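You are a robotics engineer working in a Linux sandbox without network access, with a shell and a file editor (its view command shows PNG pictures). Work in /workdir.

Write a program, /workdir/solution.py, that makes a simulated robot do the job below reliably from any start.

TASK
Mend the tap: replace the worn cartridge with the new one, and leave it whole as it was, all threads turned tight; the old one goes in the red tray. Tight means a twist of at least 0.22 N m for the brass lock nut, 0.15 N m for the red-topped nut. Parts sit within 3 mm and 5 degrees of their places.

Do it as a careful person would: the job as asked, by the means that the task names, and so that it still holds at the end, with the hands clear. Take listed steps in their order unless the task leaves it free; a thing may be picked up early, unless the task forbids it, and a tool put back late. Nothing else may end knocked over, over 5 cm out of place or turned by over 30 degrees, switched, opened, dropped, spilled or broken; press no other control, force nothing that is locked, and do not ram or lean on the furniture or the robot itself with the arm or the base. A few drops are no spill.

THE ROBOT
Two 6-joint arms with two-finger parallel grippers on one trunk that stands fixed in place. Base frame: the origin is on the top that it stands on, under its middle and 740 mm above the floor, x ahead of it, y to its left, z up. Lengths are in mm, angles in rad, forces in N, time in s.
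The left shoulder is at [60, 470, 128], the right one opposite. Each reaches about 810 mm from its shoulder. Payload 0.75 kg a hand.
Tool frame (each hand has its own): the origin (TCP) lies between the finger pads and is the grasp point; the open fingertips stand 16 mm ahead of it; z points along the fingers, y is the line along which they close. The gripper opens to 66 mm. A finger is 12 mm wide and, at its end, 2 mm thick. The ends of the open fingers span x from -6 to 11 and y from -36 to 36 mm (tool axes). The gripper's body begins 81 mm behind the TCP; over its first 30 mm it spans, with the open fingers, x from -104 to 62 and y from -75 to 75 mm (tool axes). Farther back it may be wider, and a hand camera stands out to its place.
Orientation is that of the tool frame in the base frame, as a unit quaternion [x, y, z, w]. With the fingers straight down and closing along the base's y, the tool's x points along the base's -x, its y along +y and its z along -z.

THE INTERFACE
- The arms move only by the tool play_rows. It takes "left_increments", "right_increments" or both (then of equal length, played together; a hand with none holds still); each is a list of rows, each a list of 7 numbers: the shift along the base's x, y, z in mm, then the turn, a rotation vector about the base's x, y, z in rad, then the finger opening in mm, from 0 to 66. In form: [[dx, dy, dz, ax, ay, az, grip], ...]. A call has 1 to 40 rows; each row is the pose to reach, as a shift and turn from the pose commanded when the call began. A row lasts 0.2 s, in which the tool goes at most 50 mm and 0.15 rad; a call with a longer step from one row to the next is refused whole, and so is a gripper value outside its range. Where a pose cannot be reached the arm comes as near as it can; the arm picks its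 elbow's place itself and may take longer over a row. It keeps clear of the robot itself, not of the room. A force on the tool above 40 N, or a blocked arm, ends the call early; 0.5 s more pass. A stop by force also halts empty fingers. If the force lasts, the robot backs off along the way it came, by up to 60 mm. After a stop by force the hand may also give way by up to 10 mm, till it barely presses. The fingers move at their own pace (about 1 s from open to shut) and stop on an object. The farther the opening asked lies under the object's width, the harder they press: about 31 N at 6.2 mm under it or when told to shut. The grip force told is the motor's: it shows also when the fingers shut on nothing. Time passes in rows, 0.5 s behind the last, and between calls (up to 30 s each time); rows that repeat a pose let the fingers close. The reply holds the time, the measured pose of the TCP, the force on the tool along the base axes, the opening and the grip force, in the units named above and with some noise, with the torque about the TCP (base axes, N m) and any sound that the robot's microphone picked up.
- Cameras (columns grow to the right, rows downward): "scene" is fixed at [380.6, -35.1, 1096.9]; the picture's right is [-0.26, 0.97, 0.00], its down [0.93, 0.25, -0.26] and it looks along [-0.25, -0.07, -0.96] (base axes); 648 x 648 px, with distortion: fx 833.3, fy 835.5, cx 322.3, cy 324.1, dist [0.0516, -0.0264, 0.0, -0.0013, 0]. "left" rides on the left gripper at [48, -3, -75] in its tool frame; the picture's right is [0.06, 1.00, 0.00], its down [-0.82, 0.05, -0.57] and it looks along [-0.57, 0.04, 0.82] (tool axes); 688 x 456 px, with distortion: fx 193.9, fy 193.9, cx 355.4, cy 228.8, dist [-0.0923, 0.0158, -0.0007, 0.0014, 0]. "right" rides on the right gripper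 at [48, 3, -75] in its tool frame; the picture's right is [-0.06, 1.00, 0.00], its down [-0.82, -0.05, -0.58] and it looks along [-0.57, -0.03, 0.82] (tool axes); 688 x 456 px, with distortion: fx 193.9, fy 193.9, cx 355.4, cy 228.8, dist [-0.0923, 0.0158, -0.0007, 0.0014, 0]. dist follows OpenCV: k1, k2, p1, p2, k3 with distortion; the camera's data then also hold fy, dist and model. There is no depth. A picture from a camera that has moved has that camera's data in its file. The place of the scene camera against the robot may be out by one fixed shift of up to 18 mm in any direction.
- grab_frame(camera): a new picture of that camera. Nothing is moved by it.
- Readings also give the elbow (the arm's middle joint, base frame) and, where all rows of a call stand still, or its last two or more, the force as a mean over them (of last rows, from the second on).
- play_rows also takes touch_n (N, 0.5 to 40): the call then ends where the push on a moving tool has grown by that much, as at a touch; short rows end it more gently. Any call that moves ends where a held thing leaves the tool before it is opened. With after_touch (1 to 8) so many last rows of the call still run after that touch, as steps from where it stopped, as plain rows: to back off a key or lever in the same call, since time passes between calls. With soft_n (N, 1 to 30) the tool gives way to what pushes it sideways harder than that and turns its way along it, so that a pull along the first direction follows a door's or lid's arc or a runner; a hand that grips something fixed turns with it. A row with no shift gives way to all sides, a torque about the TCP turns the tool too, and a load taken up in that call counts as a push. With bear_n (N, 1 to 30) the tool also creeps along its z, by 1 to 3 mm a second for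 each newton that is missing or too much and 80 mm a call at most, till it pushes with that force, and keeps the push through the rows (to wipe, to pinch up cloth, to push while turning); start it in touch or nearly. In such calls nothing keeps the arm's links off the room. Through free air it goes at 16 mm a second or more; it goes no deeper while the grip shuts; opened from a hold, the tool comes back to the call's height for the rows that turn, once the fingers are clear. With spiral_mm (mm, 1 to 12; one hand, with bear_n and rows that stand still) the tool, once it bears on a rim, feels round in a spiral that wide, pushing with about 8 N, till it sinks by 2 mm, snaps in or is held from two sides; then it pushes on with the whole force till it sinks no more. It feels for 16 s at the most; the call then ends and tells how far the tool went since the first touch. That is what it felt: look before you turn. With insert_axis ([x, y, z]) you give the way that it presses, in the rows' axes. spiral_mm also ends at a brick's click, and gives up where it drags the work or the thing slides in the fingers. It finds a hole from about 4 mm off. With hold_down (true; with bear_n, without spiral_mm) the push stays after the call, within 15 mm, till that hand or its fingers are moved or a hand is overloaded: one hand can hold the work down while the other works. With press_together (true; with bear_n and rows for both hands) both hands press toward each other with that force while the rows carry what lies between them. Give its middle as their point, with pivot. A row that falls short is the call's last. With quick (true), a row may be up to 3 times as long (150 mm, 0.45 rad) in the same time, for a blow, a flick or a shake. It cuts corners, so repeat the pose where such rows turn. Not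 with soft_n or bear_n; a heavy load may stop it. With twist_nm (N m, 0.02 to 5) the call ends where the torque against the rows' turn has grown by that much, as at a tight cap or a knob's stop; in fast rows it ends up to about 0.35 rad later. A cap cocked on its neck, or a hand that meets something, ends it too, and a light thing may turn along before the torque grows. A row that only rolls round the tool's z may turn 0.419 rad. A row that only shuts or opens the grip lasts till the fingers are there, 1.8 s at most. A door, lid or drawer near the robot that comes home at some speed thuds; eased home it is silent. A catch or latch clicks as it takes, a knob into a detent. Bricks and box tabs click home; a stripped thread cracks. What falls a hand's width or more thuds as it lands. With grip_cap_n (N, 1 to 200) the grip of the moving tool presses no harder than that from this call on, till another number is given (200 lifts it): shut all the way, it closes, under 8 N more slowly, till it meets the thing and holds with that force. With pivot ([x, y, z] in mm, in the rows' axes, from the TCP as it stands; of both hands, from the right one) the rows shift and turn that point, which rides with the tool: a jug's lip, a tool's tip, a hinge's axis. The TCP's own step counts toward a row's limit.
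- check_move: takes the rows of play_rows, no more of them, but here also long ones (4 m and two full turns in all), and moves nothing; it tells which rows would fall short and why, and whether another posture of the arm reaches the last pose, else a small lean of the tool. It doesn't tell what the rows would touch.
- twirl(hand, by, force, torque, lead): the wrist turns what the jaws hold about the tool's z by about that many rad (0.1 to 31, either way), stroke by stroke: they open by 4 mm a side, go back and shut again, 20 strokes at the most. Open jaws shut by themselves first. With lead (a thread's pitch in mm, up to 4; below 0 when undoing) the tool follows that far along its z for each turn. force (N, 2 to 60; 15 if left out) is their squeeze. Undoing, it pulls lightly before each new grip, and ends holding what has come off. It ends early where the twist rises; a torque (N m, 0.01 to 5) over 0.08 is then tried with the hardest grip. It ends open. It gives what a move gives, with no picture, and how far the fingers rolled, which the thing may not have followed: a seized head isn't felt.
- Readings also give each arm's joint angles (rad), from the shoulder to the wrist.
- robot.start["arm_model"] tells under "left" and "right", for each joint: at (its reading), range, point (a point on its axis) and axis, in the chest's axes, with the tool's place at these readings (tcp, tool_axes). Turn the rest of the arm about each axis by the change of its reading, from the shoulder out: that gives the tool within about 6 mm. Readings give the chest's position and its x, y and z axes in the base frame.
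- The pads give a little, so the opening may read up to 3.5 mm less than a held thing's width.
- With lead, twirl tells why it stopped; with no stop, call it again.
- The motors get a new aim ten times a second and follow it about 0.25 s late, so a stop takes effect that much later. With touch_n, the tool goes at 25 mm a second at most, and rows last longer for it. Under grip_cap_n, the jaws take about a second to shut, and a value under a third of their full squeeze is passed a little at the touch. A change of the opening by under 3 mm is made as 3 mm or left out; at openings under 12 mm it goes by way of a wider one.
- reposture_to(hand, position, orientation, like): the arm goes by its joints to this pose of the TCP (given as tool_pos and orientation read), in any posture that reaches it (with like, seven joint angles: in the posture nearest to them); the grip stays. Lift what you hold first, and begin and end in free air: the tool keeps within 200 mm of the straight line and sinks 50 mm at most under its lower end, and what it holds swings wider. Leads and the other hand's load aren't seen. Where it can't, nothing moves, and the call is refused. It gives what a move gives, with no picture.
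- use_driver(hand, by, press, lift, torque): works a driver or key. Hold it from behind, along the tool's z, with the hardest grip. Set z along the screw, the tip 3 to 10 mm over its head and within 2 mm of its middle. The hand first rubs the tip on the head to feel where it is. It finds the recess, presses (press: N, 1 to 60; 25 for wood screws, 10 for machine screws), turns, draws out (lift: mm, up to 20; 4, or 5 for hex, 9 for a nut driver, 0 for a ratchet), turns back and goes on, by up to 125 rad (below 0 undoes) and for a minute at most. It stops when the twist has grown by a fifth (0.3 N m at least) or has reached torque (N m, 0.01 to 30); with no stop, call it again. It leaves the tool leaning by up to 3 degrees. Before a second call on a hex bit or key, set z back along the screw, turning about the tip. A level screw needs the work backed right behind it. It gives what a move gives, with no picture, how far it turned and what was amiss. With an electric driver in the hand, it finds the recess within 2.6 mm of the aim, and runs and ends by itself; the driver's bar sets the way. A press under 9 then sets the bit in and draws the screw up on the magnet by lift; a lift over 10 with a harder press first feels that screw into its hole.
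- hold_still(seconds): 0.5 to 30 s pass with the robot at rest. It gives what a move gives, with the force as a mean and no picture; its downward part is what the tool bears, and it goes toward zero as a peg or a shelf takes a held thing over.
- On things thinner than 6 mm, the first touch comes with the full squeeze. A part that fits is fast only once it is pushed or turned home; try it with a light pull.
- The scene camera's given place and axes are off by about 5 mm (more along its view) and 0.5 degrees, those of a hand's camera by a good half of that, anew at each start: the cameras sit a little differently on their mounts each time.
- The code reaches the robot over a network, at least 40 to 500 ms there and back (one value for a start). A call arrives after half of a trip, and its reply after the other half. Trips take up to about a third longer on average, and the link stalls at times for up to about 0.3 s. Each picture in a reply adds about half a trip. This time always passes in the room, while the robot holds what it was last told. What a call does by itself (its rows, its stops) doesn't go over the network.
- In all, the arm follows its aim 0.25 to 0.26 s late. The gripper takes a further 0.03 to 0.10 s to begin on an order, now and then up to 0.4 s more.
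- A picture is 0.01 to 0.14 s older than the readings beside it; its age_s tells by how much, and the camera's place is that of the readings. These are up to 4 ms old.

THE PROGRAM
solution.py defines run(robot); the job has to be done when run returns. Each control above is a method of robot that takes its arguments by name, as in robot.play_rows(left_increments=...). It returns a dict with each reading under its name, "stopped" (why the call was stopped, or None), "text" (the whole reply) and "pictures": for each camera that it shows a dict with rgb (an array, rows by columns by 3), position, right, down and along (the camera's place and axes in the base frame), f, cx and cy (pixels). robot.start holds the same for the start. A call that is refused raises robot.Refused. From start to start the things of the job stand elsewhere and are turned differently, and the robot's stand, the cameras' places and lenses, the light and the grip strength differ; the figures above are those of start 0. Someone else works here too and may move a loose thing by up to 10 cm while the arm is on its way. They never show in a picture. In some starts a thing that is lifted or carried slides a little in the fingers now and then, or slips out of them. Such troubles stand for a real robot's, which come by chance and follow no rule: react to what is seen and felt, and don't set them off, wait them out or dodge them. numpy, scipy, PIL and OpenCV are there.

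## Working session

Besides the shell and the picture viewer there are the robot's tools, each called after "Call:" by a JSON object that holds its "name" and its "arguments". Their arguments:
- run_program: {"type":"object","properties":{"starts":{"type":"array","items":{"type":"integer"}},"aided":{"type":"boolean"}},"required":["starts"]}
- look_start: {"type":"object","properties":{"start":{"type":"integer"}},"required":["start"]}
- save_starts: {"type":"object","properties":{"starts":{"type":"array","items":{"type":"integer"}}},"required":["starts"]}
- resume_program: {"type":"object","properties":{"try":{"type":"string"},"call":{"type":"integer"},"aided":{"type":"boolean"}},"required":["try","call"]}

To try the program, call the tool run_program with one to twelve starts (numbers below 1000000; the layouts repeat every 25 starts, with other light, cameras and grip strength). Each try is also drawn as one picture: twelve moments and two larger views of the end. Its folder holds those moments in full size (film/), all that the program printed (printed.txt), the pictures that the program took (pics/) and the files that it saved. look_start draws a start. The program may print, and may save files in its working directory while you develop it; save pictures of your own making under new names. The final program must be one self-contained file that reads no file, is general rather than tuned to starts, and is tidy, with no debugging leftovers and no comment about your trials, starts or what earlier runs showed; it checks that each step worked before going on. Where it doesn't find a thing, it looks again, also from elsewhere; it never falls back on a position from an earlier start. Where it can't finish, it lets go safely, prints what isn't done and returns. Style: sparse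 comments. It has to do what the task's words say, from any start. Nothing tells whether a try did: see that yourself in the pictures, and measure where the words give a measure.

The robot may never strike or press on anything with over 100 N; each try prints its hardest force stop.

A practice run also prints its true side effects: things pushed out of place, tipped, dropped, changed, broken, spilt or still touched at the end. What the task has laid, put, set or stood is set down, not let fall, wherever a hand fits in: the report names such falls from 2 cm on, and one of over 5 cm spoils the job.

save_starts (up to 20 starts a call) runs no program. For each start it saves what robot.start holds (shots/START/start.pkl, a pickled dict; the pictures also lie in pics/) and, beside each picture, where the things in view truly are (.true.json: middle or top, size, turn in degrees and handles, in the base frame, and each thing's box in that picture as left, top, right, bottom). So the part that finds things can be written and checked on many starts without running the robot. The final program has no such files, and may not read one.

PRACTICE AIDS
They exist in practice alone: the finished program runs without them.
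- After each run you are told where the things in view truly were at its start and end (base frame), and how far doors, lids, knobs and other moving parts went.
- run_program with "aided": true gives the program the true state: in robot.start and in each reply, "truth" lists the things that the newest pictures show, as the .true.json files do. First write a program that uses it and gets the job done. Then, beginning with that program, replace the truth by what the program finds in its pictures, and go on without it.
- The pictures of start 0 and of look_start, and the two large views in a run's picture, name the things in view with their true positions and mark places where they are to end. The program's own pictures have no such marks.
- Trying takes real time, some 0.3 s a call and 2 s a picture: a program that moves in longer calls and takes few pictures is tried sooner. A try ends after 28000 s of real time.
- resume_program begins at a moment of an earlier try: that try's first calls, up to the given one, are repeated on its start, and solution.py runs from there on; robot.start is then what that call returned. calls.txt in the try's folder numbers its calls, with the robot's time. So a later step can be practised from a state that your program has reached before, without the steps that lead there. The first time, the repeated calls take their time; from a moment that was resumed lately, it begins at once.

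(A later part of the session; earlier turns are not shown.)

View /workdir/tmp/m0.png

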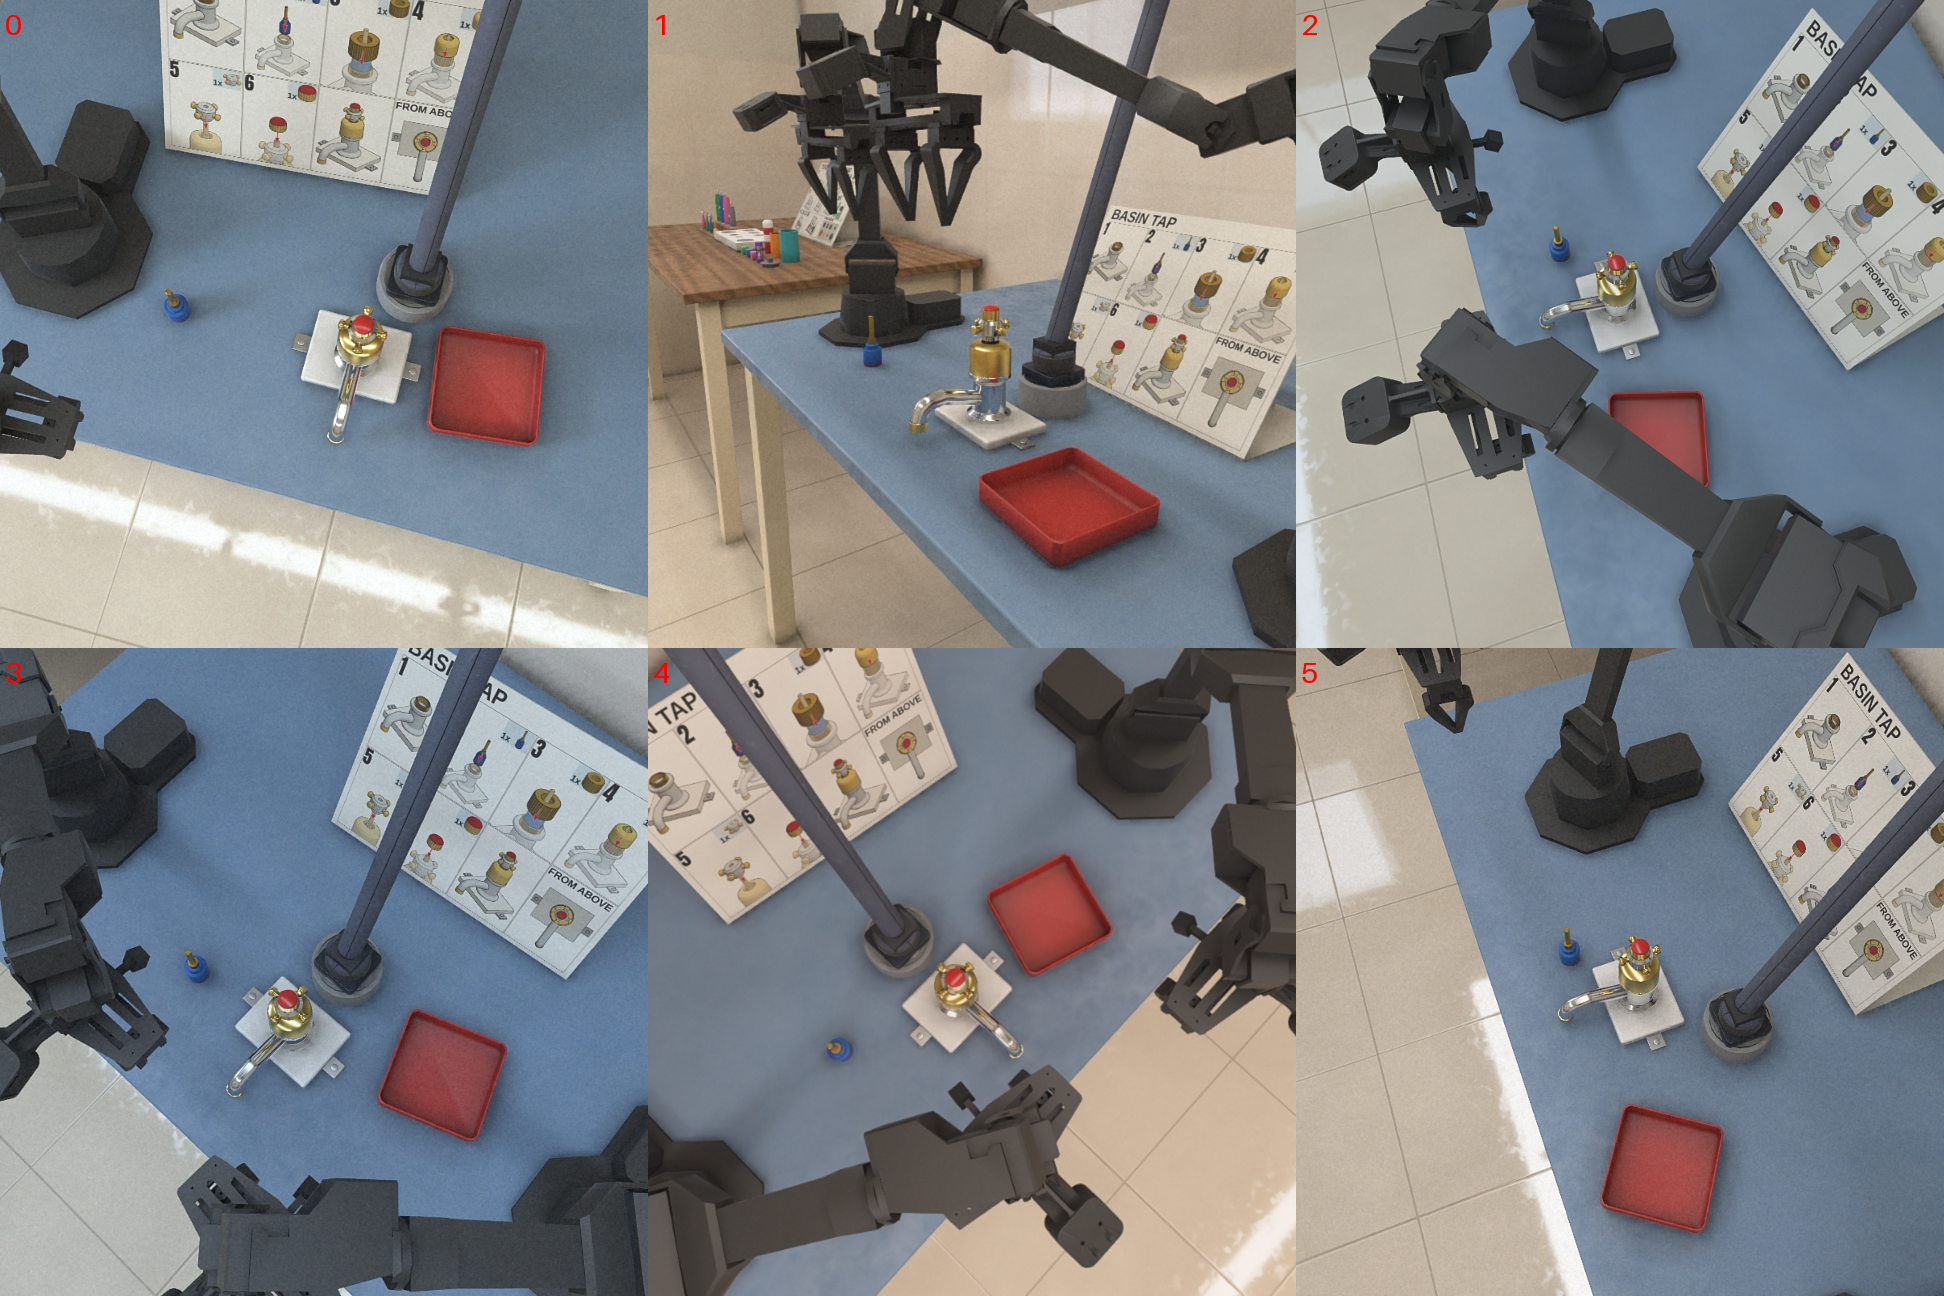

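View /workdir/tmp/m6.png

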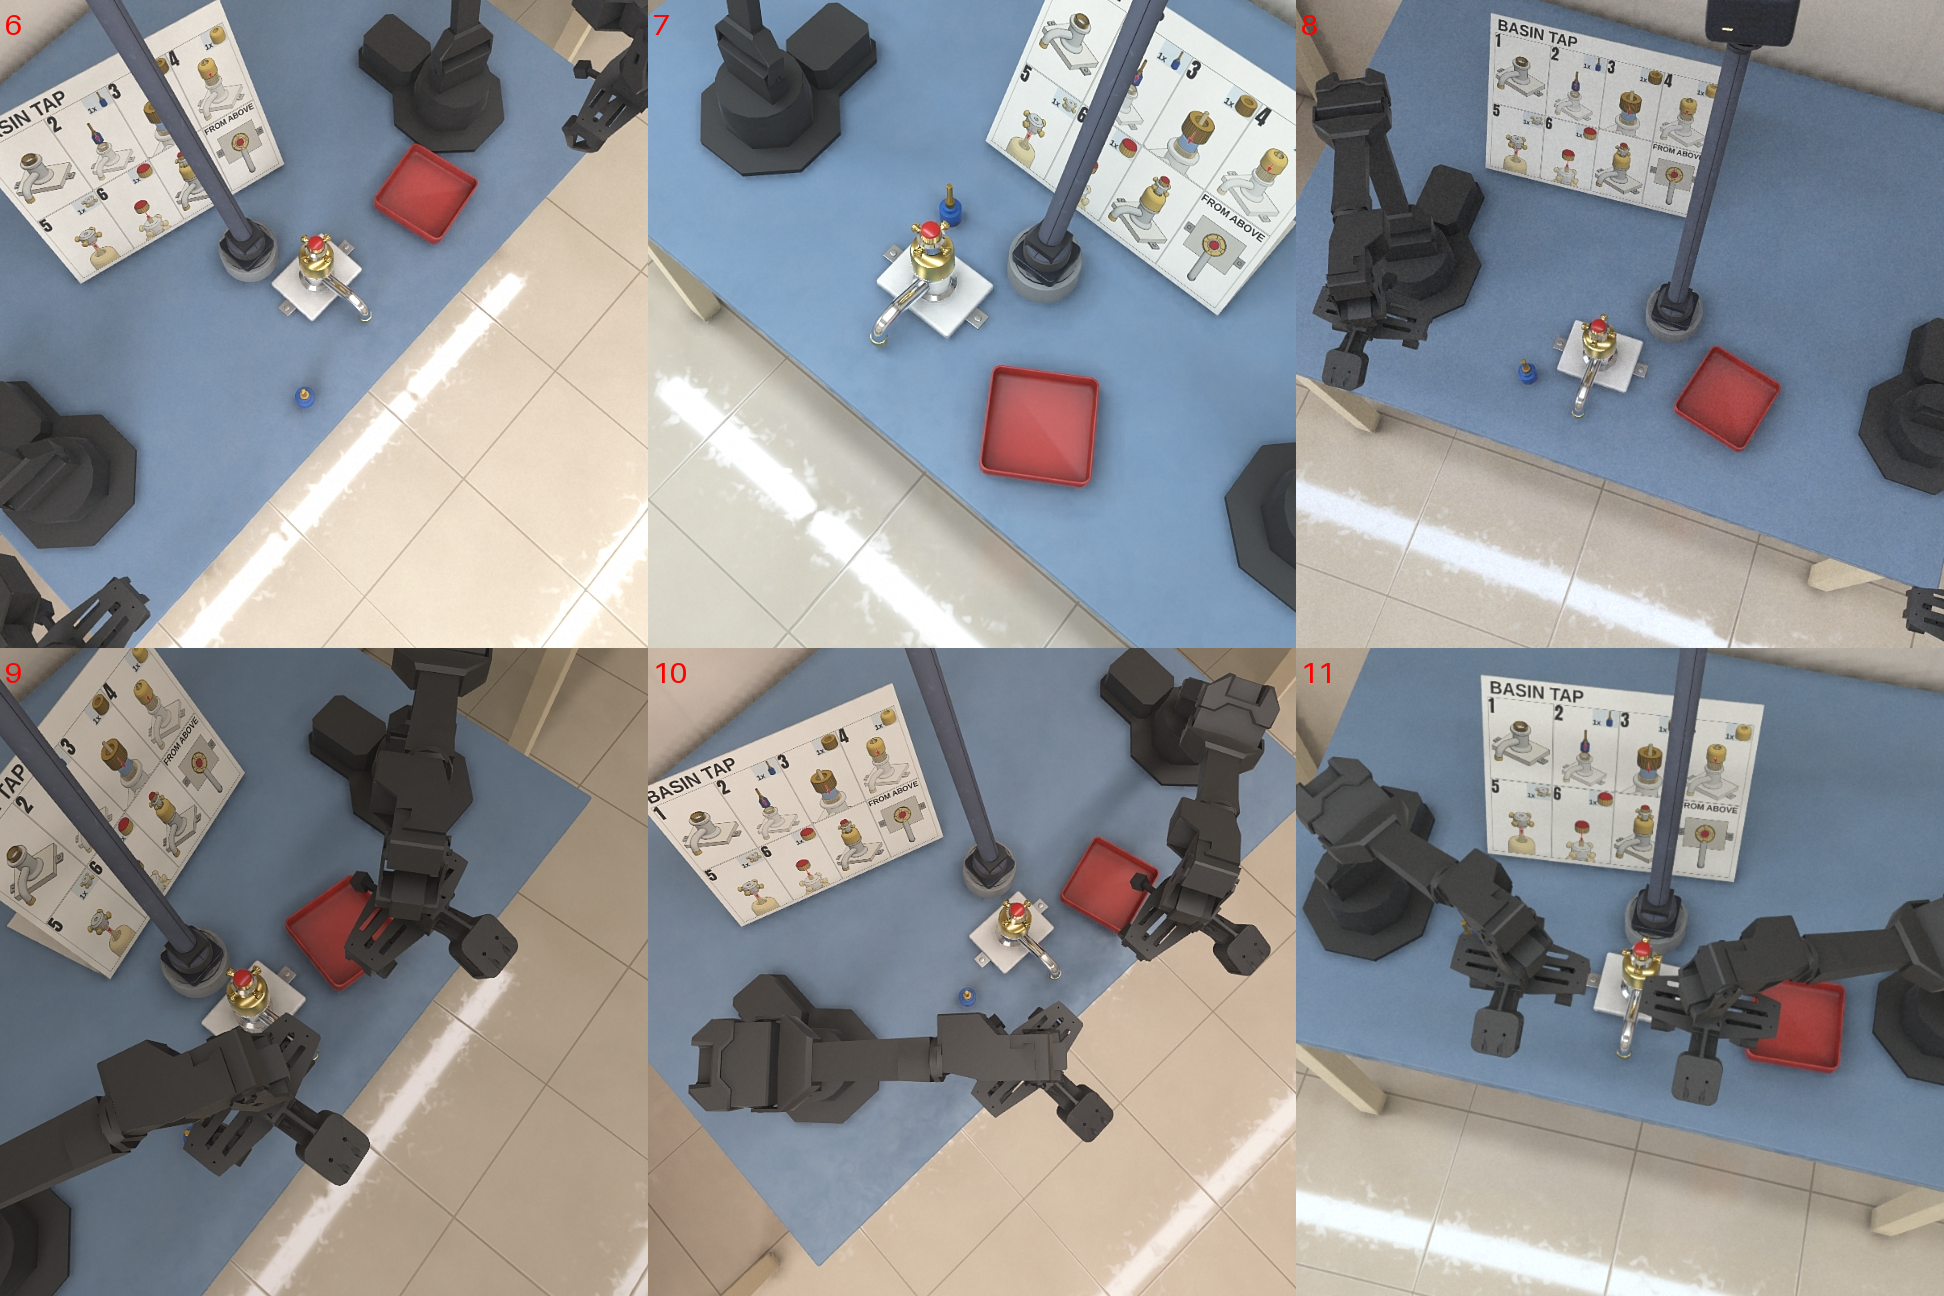

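View /workdir/tmp/m12.png

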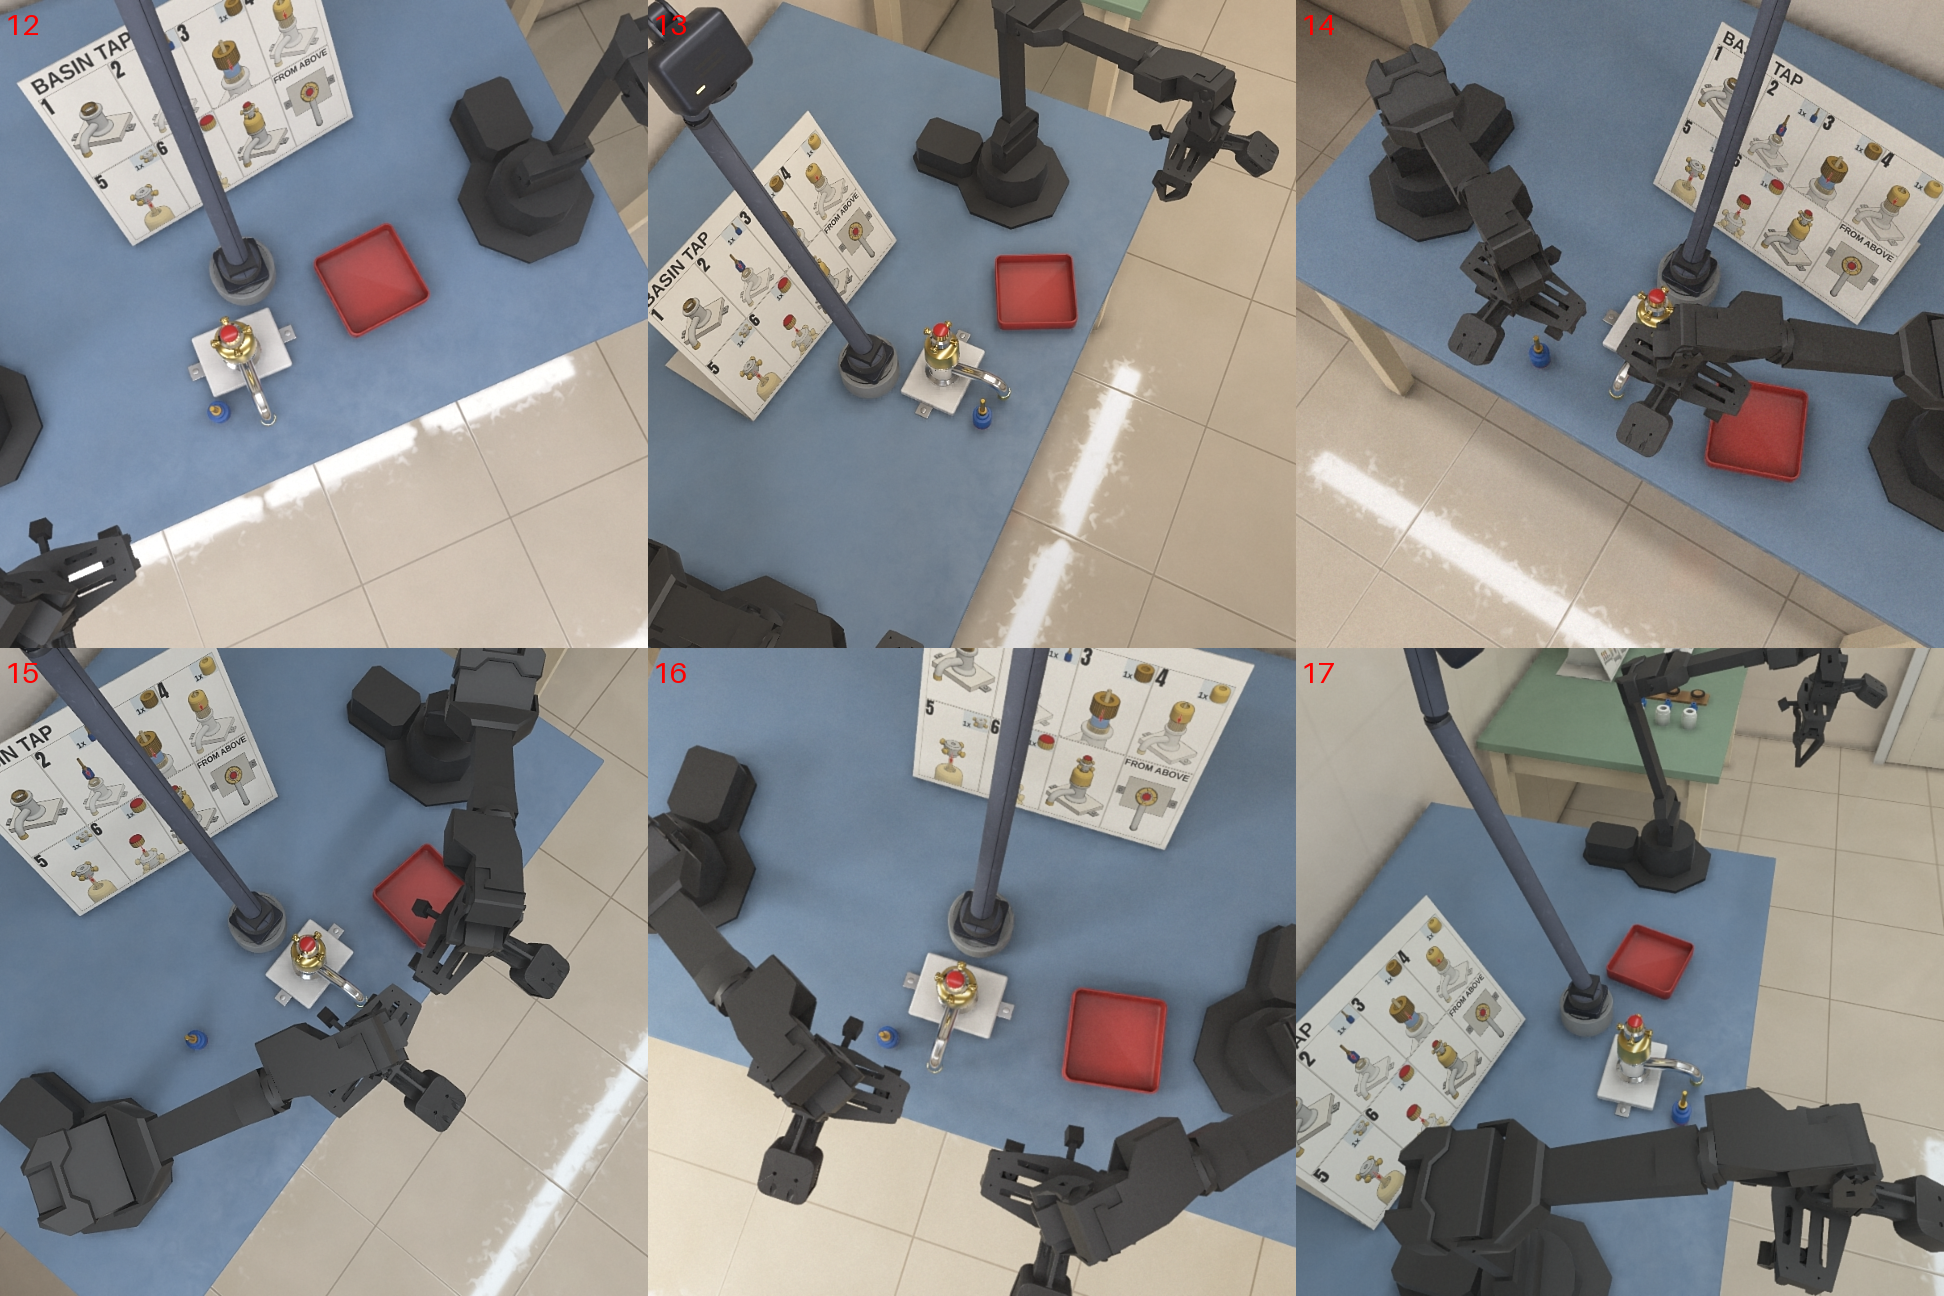

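```bash
cd /workdir && cat > tmp/z.py <<'E'
import pickle, json, numpy as np
from PIL import Image, ImageDraw
def L(s): return Image.fromarray(pickle.load(open(f'shots/{s}/start.pkl','rb'))['pictures']['scene']['rgb'])
M=Image.new('RGB',(1800,1300))
M.paste(L(7).crop((330,0,648,320)).resize((900,905),Image.LANCZOS),(0,0))
M.paste(L(0).crop((150,0,480,200)).resize((900,545),Image.LANCZOS),(900,0))
M.paste(L(1).crop((200,290,410,460)).resize((900,728),Image.LANCZOS),(900,560))
M.save('tmp/z.png')
for s in range(20,40):
    d=pickle.load(open(f'shots/{s}/start.pkl','rb'))
    p=d['pictures']['scene']
    t=json.load(open(f'shots/{s}/pics/000_scene.true.json'))
    print(s,p['position'],p['along'],p['f'],d['left_tool_pos'],d['right_tool_pos'],[(th['name'][:5],th.get('centre',th.get('top'))[:2],th['yaw']) for th in t['things'] if th['name'][:5] in('new c','cross','scrap')])
E
python3 tmp/z.py
```

```text
20 [ 382.    23.9 1093. ] [-0.205   0.0901 -0.9746] 736.1 [318.7, 358.7, 335.4] [300.1, -469.9, 324.0] [('new c', [196.0, -89.0], -78.0), ('cross', [115.0, 50.0], 90.0), ('scrap', [123.0, 288.0], 106.0)]
21 [ 457.9  129.1 1473.3] [-0.2352 -0.1814 -0.9549] 857.3 [396.2, 468.9, 287.3] [356.6, -450.9, 294.2] [('new c', [231.0, -145.0], -99.0), ('cross', [115.0, -100.0], 90.0), ('scrap', [139.0, 106.0], 89.0)]
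22 [ 325.9  -20.4 1077.4] [-0.1911  0.0524 -0.9802] 744.7 [299.4, 293.2, 294.3] [300.4, -469.8, 324.1] [('new c', [161.0, -91.0], -58.0), ('cross', [115.0, 50.0], 90.0), ('scrap', [190.0, 254.0], 61.0)]
23 [ 533.1  -86.  1309.1] [-0.3087  0.1589 -0.9378] 857.3 [258.2, 131.8, 320.9] [277.4, -78.2, 292.2] [('new c', [124.0, -171.0], 16.0), ('cross', [115.0, 0.0], 90.0), ('scrap', [191.0, 227.0], 124.0)]
24 [ 326.7 -193.6 1055.5] [-0.1817  0.0726 -0.9807] 568.7 [300.5, 469.2, 332.6] [308.0, -375.5, 338.1] [('new c', [279.0, -139.0], 99.0), ('cross', [115.0, -100.0], 90.0), ('scrap', [132.0, 154.0], 56.0)]
25 [ 399.   -51.6 1092.3] [-0.2713 -0.0427 -0.9615] 857.3 [300.5, 469.5, 332.4] [293.3, -300.1, 337.9] [('new c', [116.0, -299.0], 72.0), ('cross', [115.0, -50.0], 90.0), ('scrap', [112.0, 124.0], 96.0)]
26 [365.4 151.7 979.5] [-0.1613 -0.1855 -0.9693] 555.7 [273.3, 95.7, 292.2] [263.7, -116.7, 292.7] [('new c', [146.0, -302.0], -72.0), ('cross', [115.0, 0.0], 90.0), ('scrap', [173.0, 219.0], 88.0)]
27 [234.7 361.  943.7] [-0.1134 -0.3447 -0.9318] 640.3 [315.4, 160.0, 293.1] [278.9, -72.7, 292.4] [('new c', [174.0, -120.0], -117.0), ('cross', [115.0, 0.0], 90.0), ('scrap', [123.0, 220.0], 74.0)]
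28 [ 367.3  347.2 1286.4] [-0.2217 -0.2851 -0.9325] 857.3 [316.0, 160.1, 292.9] [273.4, -91.5, 292.5] [('new c', [140.0, -160.0], 46.0), ('cross', [115.0, 0.0], 90.0), ('scrap', [28.0, 193.0], 109.0)]
29 [ 226.7 -240.9  945.7] [-0.1363  0.2913 -0.9469] 637.4 [262.7, 120.3, 293.0] [260.5, -125.1, 293.0] [('new c', [49.0, -169.0], 154.0), ('cross', [115.0, 0.0], 90.0), ('scrap', [129.0, 179.0], 72.0)]
30 [ 307.4  172.4 1136.5] [-0.1231 -0.2515 -0.96  ] 744.1 [300.1, 471.2, 324.1] [276.2, -314.4, 360.6] [('new c', [188.0, -200.0], 58.0), ('cross', [115.0, -100.0], 90.0), ('scrap', [175.0, 149.0], 55.0)]
31 [ 430.7 -127.3 1075.4] [-0.2103  0.1382 -0.9678] 654.2 [267.2, 323.6, 333.8] [300.1, -469.6, 324.4] [('new c', [247.0, -120.0], -100.0), ('cross', [115.0, 50.0], 90.0), ('scrap', [154.0, 295.0], 98.0)]
32 [464.7 563.  916.9] [-0.2985 -0.5955 -0.7459] 735.0 [396.5, 469.0, 287.3] [384.7, -425.3, 294.3] [('new c', [19.0, -153.0], -122.0), ('cross', [115.0, -100.0], 90.0), ('scrap', [183.0, 135.0], 122.0)]
33 [ 537.4  321.9 1422.8] [-0.2863 -0.3264 -0.9008] 857.3 [396.2, 470.2, 288.6] [288.5, -400.9, 295.6] [('new c', [189.0, -209.0], -102.0), ('cross', [115.0, -100.0], 90.0), ('scrap', [119.0, 135.0], 75.0)]
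34 [ 405.8 -125.8  984.5] [-0.2481  0.2367 -0.9394] 647.5 [260.2, 126.7, 293.3] [271.5, -96.1, 292.2] [('new c', [175.0, -191.0], 30.0), ('cross', [115.0, 0.0], 90.0), ('scrap', [145.0, 185.0], 77.0)]
35 [656.8 452.2 910.7] [-0.4574 -0.532  -0.7126] 857.3 [396.5, 469.6, 288.2] [335.4, -301.2, 293.9] [('new c', [149.0, -196.0], 1.0), ('cross', [115.0, -50.0], 90.0), ('scrap', [177.0, 144.0], 106.0)]
36 [ 310.8   80.1 1010.2] [-0.1334 -0.1128 -0.9846] 616.2 [271.7, 98.9, 292.4] [262.1, -121.6, 323.2] [('new c', [99.0, -284.0], 157.0), ('cross', [115.0, 0.0], 90.0), ('scrap', [118.0, 247.0], 93.0)]
37 [ 393.9  341.5 1010.3] [-0.2736 -0.3206 -0.9068] 686.2 [396.5, 468.6, 288.2] [283.6, -212.0, 293.8] [('new c', [188.0, -115.0], 123.0), ('cross', [115.0, -50.0], 90.0), ('scrap', [91.0, 180.0], 95.0)]
38 [ 462.4 -529.   914. ] [-0.3147  0.6239 -0.7153] 736.3 [332.0, 411.6, 294.7] [300.1, -470.4, 324.0] [('new c', [211.0, 0.0], 96.0), ('cross', [115.0, 50.0], 90.0), ('scrap', [198.0, 257.0], 116.0)]
39 [ 586.4  186.4 1295.3] [-0.3371 -0.1676 -0.9264] 857.3 [262.4, 123.0, 293.0] [275.9, -84.2, 292.3] [('new c', [234.0, -137.0], 72.0), ('cross', [115.0, 0.0], 90.0), ('scrap', [167.0, 210.0], 110.0)]
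```

View /workdir/tmp/z.png

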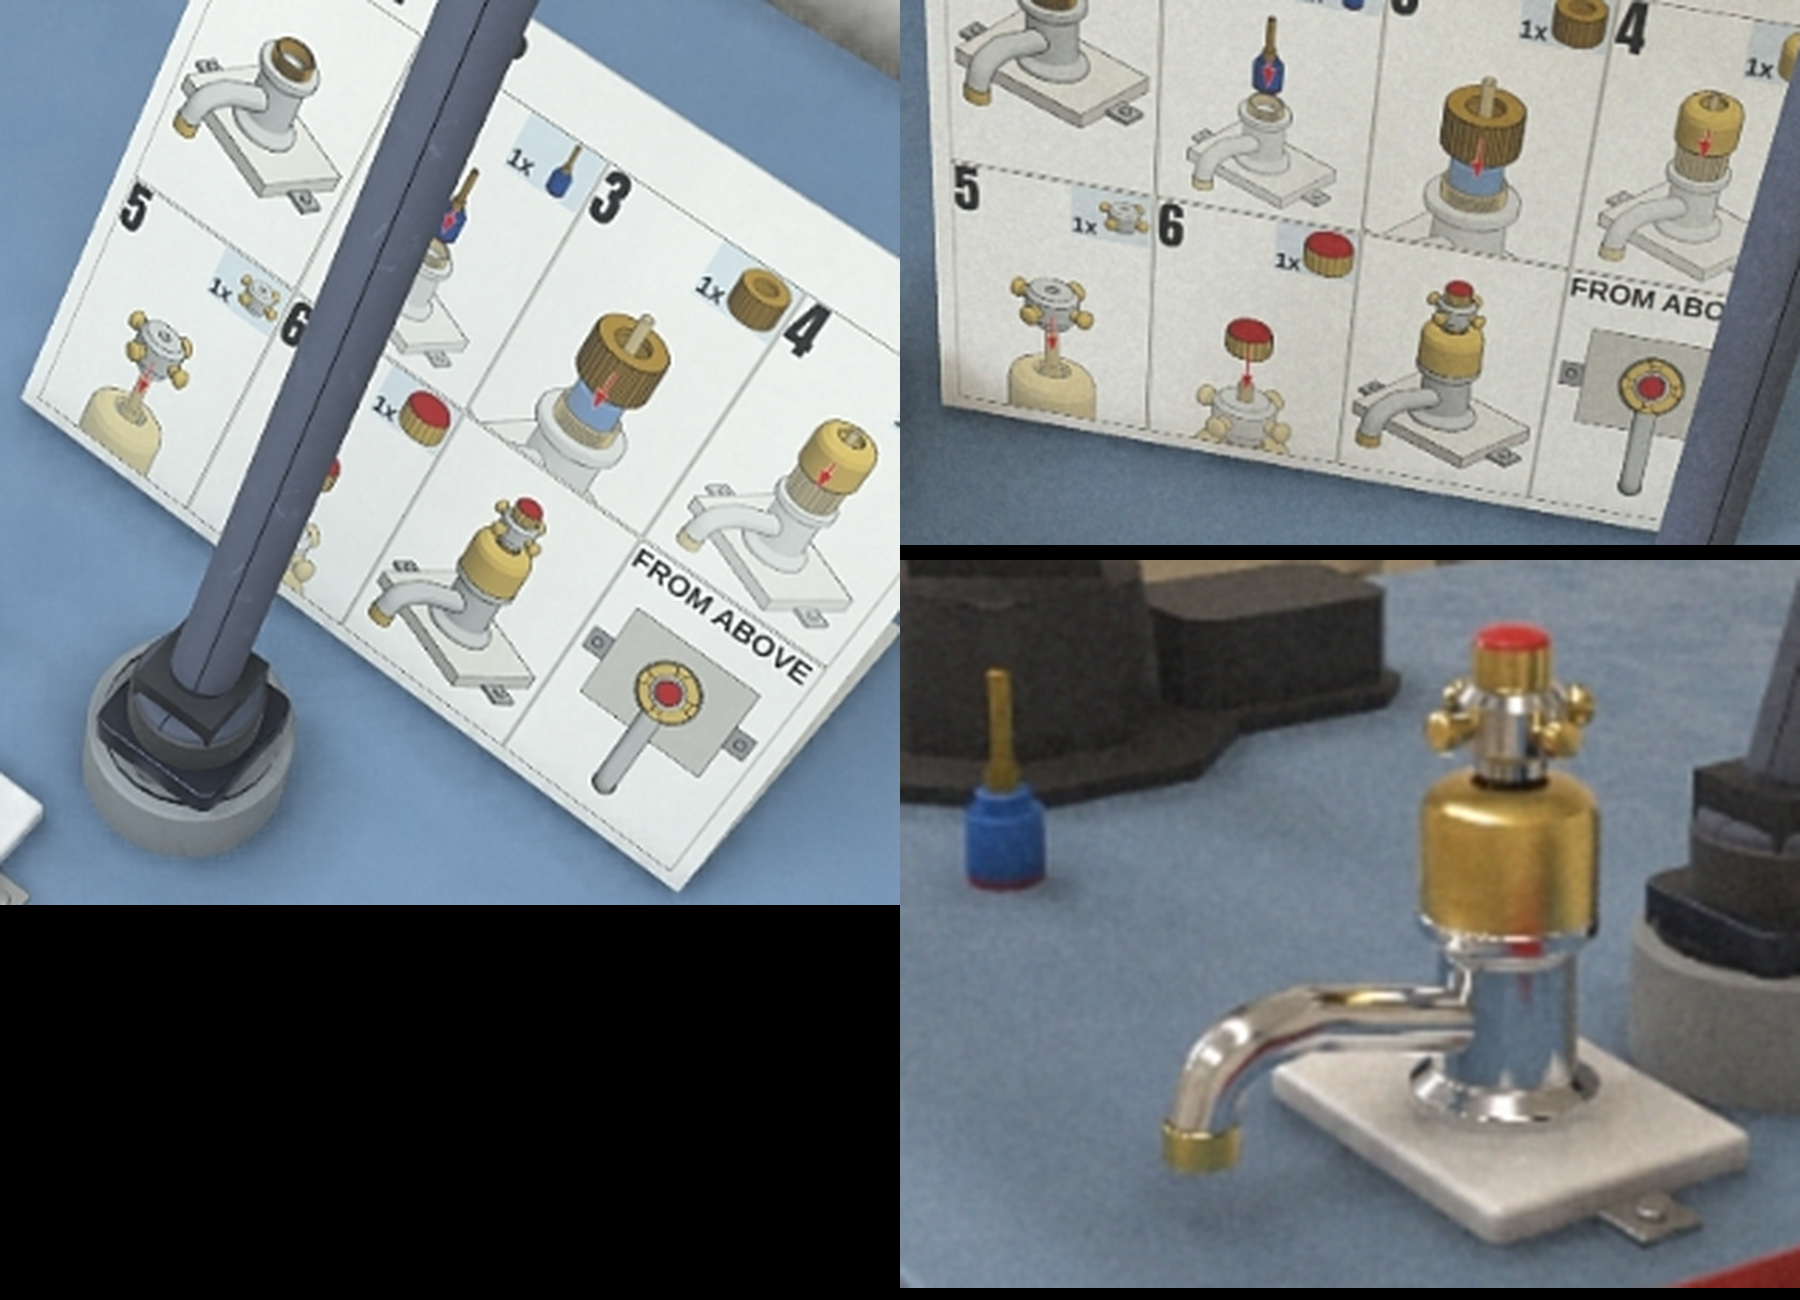

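```bash
cd /workdir && cat > solution.py <<'E'
import numpy as np, pickle, time
from scipy.spatial.transform import Rotation as Rot

def down(yaw):
    return Rot.from_euler('z', yaw) * Rot.from_quat([0, 1, 0, 0])

def run(robot):
    log = []
    st = {'r': robot.start}
    def pose(h):
        r = st['r']
        return np.array(r[h + '_tool_pos']), Rot.from_quat(r[h + '_orientation'])
    def go(h, p, R, grip=66, **kw):
        p0, R0 = pose(h)
        d = np.array(p) - p0
        w = (R * R0.inv()).as_rotvec()
        n = int(max(1, np.ceil(np.linalg.norm(d) / 25), np.ceil(np.linalg.norm(w) / 0.12)))
        rows = [[*(d * k / n), *(w * k / n), grip] for k in range(1, n + 1)]
        rows += [rows[-1]] * 2
        t = time.time()
        r = robot.play_rows(**{h + '_increments': [[float(x) for x in a] for a in rows]}, **kw)
        st['r'] = r
        print('GO', h, p, 'real', round(time.time() - t, 2), list(r.keys()), list(r['pictures'].keys()))
        print(r['text'])
        return r
    def shot(c):
        r = robot.grab_frame(camera=c)
        log.append({k: (v if k != 'pictures' else {a: dict(b) for a, b in v.items()}) for k, v in r.items()})
        print('SHOT', list(r.keys()), r['text'], r.get('truth'))
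    print(robot.start.get('truth'))
    print(dir(robot))
    T = np.array([115., -50., 0])
    go('right', T + [0, -100, 290], down(0))
    shot('right')
    go('right', T + [0, 0, 260], down(0))
    shot('right')
    go('right', T + [0, 0, 215], down(0))
    shot('right'); shot('scene')
    go('right', T + [0, 0, 215], down(0.7))
    shot('right')
    go('right', T + [0, 0, 215], down(1.57))
    shot('right')
    go('right', T + [0, 0, 195], down(1.57))
    shot('right')
    go('right', T + [0, 0, 215], down(-0.7))
    shot('right'); shot('scene')
    pickle.dump(log, open('log.pkl', 'wb'))
E
```

```text
(no output)
```

Call:
{"name": "run_program", "arguments": {"starts": [0], "aided": true}}

```text
start 0: the program ran to its end; ended at 19 s after 16 calls; force stops 0; side effects: none; picture: runs/004_start0/film.png
truly, at the start (base frame, mm): new cartridge middle [116.0, -299.0, 44.0], turned 72.0 degrees; cross handle middle [115.0, -50.0, 138.0], turned 90.0 degrees; gold dome cover middle [115.0, -50.0, 99.0], turned 90.0 degrees; red-topped nut top [-135.0, -50.0, 0.0], turned 90.0 degrees; scrap tray top [112.0, 124.0, 4.0], turned 96.0 degrees
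truly, at the end (base frame, mm): new cartridge middle [116.0, -299.0, 44.0], turned 72.0 degrees; cross handle middle [115.0, -50.0, 138.0], turned 90.0 degrees; gold dome cover middle [115.0, -50.0, 99.0], turned 90.0 degrees; red-topped nut top [-135.0, -50.0, 0.0], turned 90.0 degrees; scrap tray top [112.0, 124.0, 4.0], turned 96.0 degrees; red tray middle [112.0, 124.0, 15.0], turned 96.0 degrees; tap leaflet middle [-222.0, -188.0, 133.0], turned 94.0 degrees
1
left_joint angles: [0.0, -0.045, 0.0, 1.428, 0.002, 1.78, -0.007]
left_elbow: [106.0, 470.1, 429.8]
right_tool_pos: [114.4, -53.0, 211.2]
right_orientation: [0.341, 0.94, -0.018, 0.011]
right_ft_force: [-0.4, -8.8, -2.5]
right_mean force: [-0.71, -10.68, -4.66]
right_ft_torque: [0.03, 0.01, 0.1]
right_opening: 66.1
right_grip_force: 0.1
right_joint angles: [1.447, 0.239, 0.0, 1.314, -0.014, 1.63, 2.142]
right_elbow: [75.9, -342.1, 404.8]
right joints allow a turn about the tool's z of: [0.873, -5.061]
chest position: [0.1, -0.1, 128.1]
chest axes: [[1.0, 0.0, 0.0], [0.0, 1.0, 0.0], [0.0, 0.0, 1.0]]
SHOT ['stopped', 'text', 'taken', 'truth', 'pictures'] taken [{'name': 'new cartridge', 'centre': [116.0, -299.0, 44.0], 'size': [32.0, 32.0, 88.0], 'yaw': 72.0, 'tilt': 0, 'foot_top_z': [0.0, 88.0]}, {'name': 'cross handle', 'centre': [115.0, -50.0, 138.0], 'size': [59.0, 59.0, 28.0], 'yaw': 90.0, 'tilt': 0, 'foot_top_z': [124.0, 152.0]}, {'name': 'gold dome cover', 'centre': [115.0, -50.0, 99.0], 'size': [57.0, 57.0, 40.0], 'yaw': 90.0, 'tilt': 0, 'foot_top_z': [79.0, 119.0]}, {'name': 'red-topped nut', 'top': [-135.0, -50.0, 0.0], 'size': [1280.0, 880.0], 'yaw': 90.0}, {'name': 'scrap tray', 'top': [112.0, 124.0, 4.0], 'size': [134.0, 134.0], 'yaw': 96.0}, {'name': 'red tray', 'centre': [112.0, 124.0, 15.0],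 'size': [140.0, 140.0, 30.0], 'yaw': 96.0, 'tilt': 0, 'foot_top_z': [0.0, 30.0]}, {'name': 'tap leaflet', 'centre': [-222.0, -188.0, 133.0], 'size': [420.0, 193.0, 265.0], 'yaw': 94.0, 'tilt': 0, 'foot_top_z': [0.0, 265.0]}]
SHOT ['stopped', 'text', 'taken', 'truth', 'pictures'] taken [{'name': 'new cartridge', 'centre': [116.0, -299.0, 44.0], 'size': [32.0, 32.0, 88.0], 'yaw': 72.0, 'tilt': 0, 'foot_top_z': [0.0, 88.0]}, {'name': 'cross handle', 'centre': [115.0, -50.0, 138.0], 'size': [59.0, 59.0, 28.0], 'yaw': 90.0, 'tilt': 0, 'foot_top_z': [124.0, 152.0]}, {'name': 'gold dome cover', 'centre': [115.0, -50.0, 99.0], 'size': [57.0, 57.0, 40.0], 'yaw': 90.0, 'tilt': 0, 'foot_top_z': [79.0, 119.0]}, {'name': 'red-topped nut', 'top': [-135.0, -50.0, 0.0], 'size': [1280.0, 880.0], 'yaw': 90.0}, {'name': 'scrap tray', 'top': [112.0, 124.0, 4.0], 'size': [134.0, 134.0], 'yaw': 96.0}, {'name': 'red tray', 'centre': [112.0, 124.0, 15.0], 'size': [140.0, 140.0, 30.0], 'yaw': 96.0, 'tilt': 0, 'foot_top_z': [0.0, 30.0]}, {'name': 'tap leaflet', 'centre': [-222.0, -188.0, 133.0], 'size': [420.0, 193.0, 265.0], 'yaw': 94.0, 'tilt': 0, 'foot_top_z': [0.0, 265.0]}]
```

```bash
cd /workdir/runs/004_start0 && ls . pics film && cat calls.txt && cut -c1-260 printed.txt | grep -v '^left\|^chest' | head -70
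```

```text
.:
calls.txt
film
film.png
log.pkl
pics
printed.txt
solution.py

film:
00_0s.png
01_6s.png
02_6s.png
03_7s.png
04_7s.png
05_12s.png
06_12s.png
07_18s.png
08_18s.png
09_19s.png
10_19s.png
11_19s.png

pics:
000_left.json
000_left.png
000_right.json
000_right.png
000_scene.json
000_scene.png
002_right.json
002_right.png
005_right.json
005_right.png
007_right.json
007_right.png
008_scene.json
008_scene.png
010_right.json
010_right.png
012_right.json
012_right.png
015_right.json
015_right.png
018_right.json
018_right.png
019_scene.json
019_scene.png
1 3.4 s play_rows
2 3.5 s grab_frame
3 5.7 s play_rows
4 5.8 s grab_frame
5 7.2 s play_rows
6 7.3 s grab_frame
7 7.4 s grab_frame
8 9.6 s play_rows
9 9.7 s grab_frame
10 12.3 s play_rows
11 12.4 s grab_frame
12 13.6 s play_rows
13 13.7 s grab_frame
14 18.5 s play_rows
15 18.6 s grab_frame
16 18.7 s grab_frame
[{'name': 'new cartridge', 'centre': [116.0, -299.0, 44.0], 'size': [32.0, 32.0, 88.0], 'yaw': 72.0, 'tilt': 0, 'foot_top_z': [0.0, 88.0]}, {'name': 'cross handle', 'centre': [115.0, -50.0, 138.0], 'size': [59.0, 59.0, 28.0], 'yaw': 90.0, 'tilt': 0, 'foot_top_
['Refused', '__class__', '__delattr__', '__dict__', '__dir__', '__doc__', '__eq__', '__firstlineno__', '__format__', '__ge__', '__getattr__', '__getattribute__', '__getstate__', '__gt__', '__hash__', '__init__', '__init_subclass__', '__le__', '__lt__', '__modu
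GO right [ 115. -150.  290.] real 1.61 ['stopped', 'text', 't', 'left_tool_pos', 'left_orientation', 'left_ft_force', 'left_mean force', 'left_ft_torque', 'left_opening', 'left_grip_force', 'left_joint angles', 'left_elbow', 'right_tool_pos', 'right_orientatio
t: 3.4
right_tool_pos: [115.3, -151.2, 288.6]
right_orientation: [0.0, 1.0, -0.008, 0.004]
right_ft_force: [0.4, -8.0, -7.0]
right_mean force: [-0.5, -7.87, -6.93]
right_ft_torque: [0.12, 0.08, 0.16]
right_opening: 66.1
right_grip_force: 0.0
right_joint angles: [1.405, -0.093, 0.0, 1.477, -0.01, 1.772, 1.403]
right_elbow: [65.0, -439.0, 432.0]
right joints allow a turn about the tool's z of: [1.571, -4.363]
SHOT ['stopped', 'text', 'taken', 'truth', 'pictures'] taken [{'name': 'new cartridge', 'centre': [116.0, -299.0, 44.0], 'size': [32.0, 32.0, 88.0], 'yaw': 72.0, 'tilt': 0, 'foot_top_z': [0.0, 88.0]}, {'name': 'cross handle', 'centre': [115.0, -50.0, 138.0], '
GO right [115. -50. 260.] real 1.02 ['stopped', 'text', 't', 'left_tool_pos', 'left_orientation', 'left_ft_force', 'left_mean force', 'left_ft_torque', 'left_opening', 'left_grip_force', 'left_joint angles', 'left_elbow', 'right_tool_pos', 'right_orientation',
t: 5.7
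right_tool_pos: [116.8, -49.0, 258.9]
right_orientation: [0.002, 1.0, -0.003, 0.003]
right_ft_force: [-0.9, -10.2, -6.1]
right_mean force: [-0.09, -11.3, -6.88]
right_ft_torque: [0.0, -0.05, 0.14]
right_opening: 66.1
right_grip_force: 0.2
right_joint angles: [1.44, 0.244, 0.0, 1.145, -0.007, 1.756, 1.442]
right_elbow: [77.2, -341.0, 405.0]
right joints allow a turn about the tool's z of: [1.571, -4.363]
SHOT ['stopped', 'text', 'taken', 'truth', 'pictures'] taken [{'name': 'new cartridge', 'centre': [116.0, -299.0, 44.0], 'size': [32.0, 32.0, 88.0], 'yaw': 72.0, 'tilt': 0, 'foot_top_z': [0.0, 88.0]}, {'name': 'cross handle', 'centre': [115.0, -50.0, 138.0], '
GO right [115. -50. 215.] real 0.73 ['stopped', 'text', 't', 'left_tool_pos', 'left_orientation', 'left_ft_force', 'left_mean force', 'left_ft_torque', 'left_opening', 'left_grip_force', 'left_joint angles', 'left_elbow', 'right_tool_pos', 'right_orientation',
t: 7.2
right_tool_pos: [115.8, -46.5, 209.9]
right_orientation: [0.002, 1.0, -0.001, 0.0]
right_ft_force: [1.7, 13.0, 4.2]
right_mean force: [2.0, 12.48, 3.58]
right_ft_torque: [-0.1, -0.06, -0.11]
right_opening: 66.1
right_grip_force: 0.0
right_joint angles: [1.44, 0.236, 0.0, 1.323, 0.0, 1.587, 1.442]
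right_elbow: [76.9, -343.1, 406.1]
right joints allow a turn about the tool's z of: [1.571, -4.363]
SHOT ['stopped', 'text', 'taken', 'truth', 'pictures'] taken [{'name': 'new cartridge', 'centre': [116.0, -299.0, 44.0], 'size': [32.0, 32.0, 88.0], 'yaw': 72.0, 'tilt': 0, 'foot_top_z': [0.0, 88.0]}, {'name': 'cross handle', 'centre': [115.0, -50.0, 138.0], '
SHOT ['stopped', 'text', 'taken', 'truth', 'pictures'] taken [{'name': 'new cartridge', 'centre': [116.0, -299.0, 44.0], 'size': [32.0, 32.0, 88.0], 'yaw': 72.0, 'tilt': 0, 'foot_top_z': [0.0, 88.0]}, {'name': 'cross handle', 'centre': [115.0, -50.0, 138.0], '
GO right [115. -50. 215.] real 1.0 ['stopped', 'text', 't', 'left_tool_pos', 'left_orientation', 'left_ft_force', 'left_mean force', 'left_ft_torque', 'left_opening', 'left_grip_force', 'left_joint angles', 'left_elbow', 'right_tool_pos', 'right_orientation', 
t: 9.6
right_tool_pos: [110.3, -51.5, 214.5]
right_orientation: [-0.343, 0.939, 0.001, -0.012]
right_ft_force: [-1.0, 6.2, -0.6]
right_mean force: [0.21, 6.61, -0.49]
right_ft_torque: [0.08, -0.12, -0.16]
right_opening: 66.1
right_grip_force: 0.0
right_joint angles: [1.44, 0.22, 0.0, 1.33, 0.023, 1.602, 0.738]
right_elbow: [76.1, -348.0, 408.1]
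right joints allow a turn about the tool's z of: [2.269, -3.665]
SHOT ['stopped', 'text', 'taken', 'truth', 'pictures'] taken [{'name': 'new cartridge', 'centre': [116.0, -299.0, 44.0], 'size': [32.0, 32.0, 88.0], 'yaw': 72.0, 'tilt': 0, 'foot_top_z': [0.0, 88.0]}, {'name': 'cross handle', 'centre': [115.0, -50.0, 138.0], '
GO right [115. -50. 215.] real 1.2 ['stopped', 'text', 't', 'left_tool_pos', 'left_orientation', 'left_ft_force', 'left_mean force', 'left_ft_torque', 'left_opening', 'left_grip_force', 'left_joint angles', 'left_elbow', 'right_tool_pos', 'right_orientation', 
t: 12.3
right_tool_pos: [113.9, -52.9, 217.9]
right_orientation: [-0.707, 0.707, 0.006, -0.012]
right_ft_force: [-1.8, -7.0, -5.5]
right_mean force: [-2.19, -7.51, -5.45]
right_ft_torque: [0.15, 0.05, -0.09]
right_opening: 66.1
right_grip_force: 0.1
right_joint angles: [1.431, 0.218, 0.0, 1.321, 0.024, 1.616, -0.14]
right_elbow: [76.8, -347.9, 407.9]
right joints allow a turn about the tool's z of: [3.142, -2.793]
SHOT ['stopped', 'text', 'taken', 'truth', 'pictures'] taken [{'name': 'new cartridge', 'centre': [116.0, -299.0, 44.0], 'size': [32.0, 32.0, 88.0], 'yaw': 72.0, 'tilt': 0, 'foot_top_z': [0.0, 88.0]}, {'name': 'cross handle', 'centre': [115.0, -50.0, 138.0], '
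GO right [115. -50. 195.] real 0.68 ['stopped', 'text', 't', 'left_tool_pos', 'left_orientation', 'left_ft_force', 'left_mean force', 'left_ft_torque', 'left_opening', 'left_grip_force', 'left_joint angles', 'left_elbow', 'right_tool_pos', 'right_orientation',
t: 13.6
```

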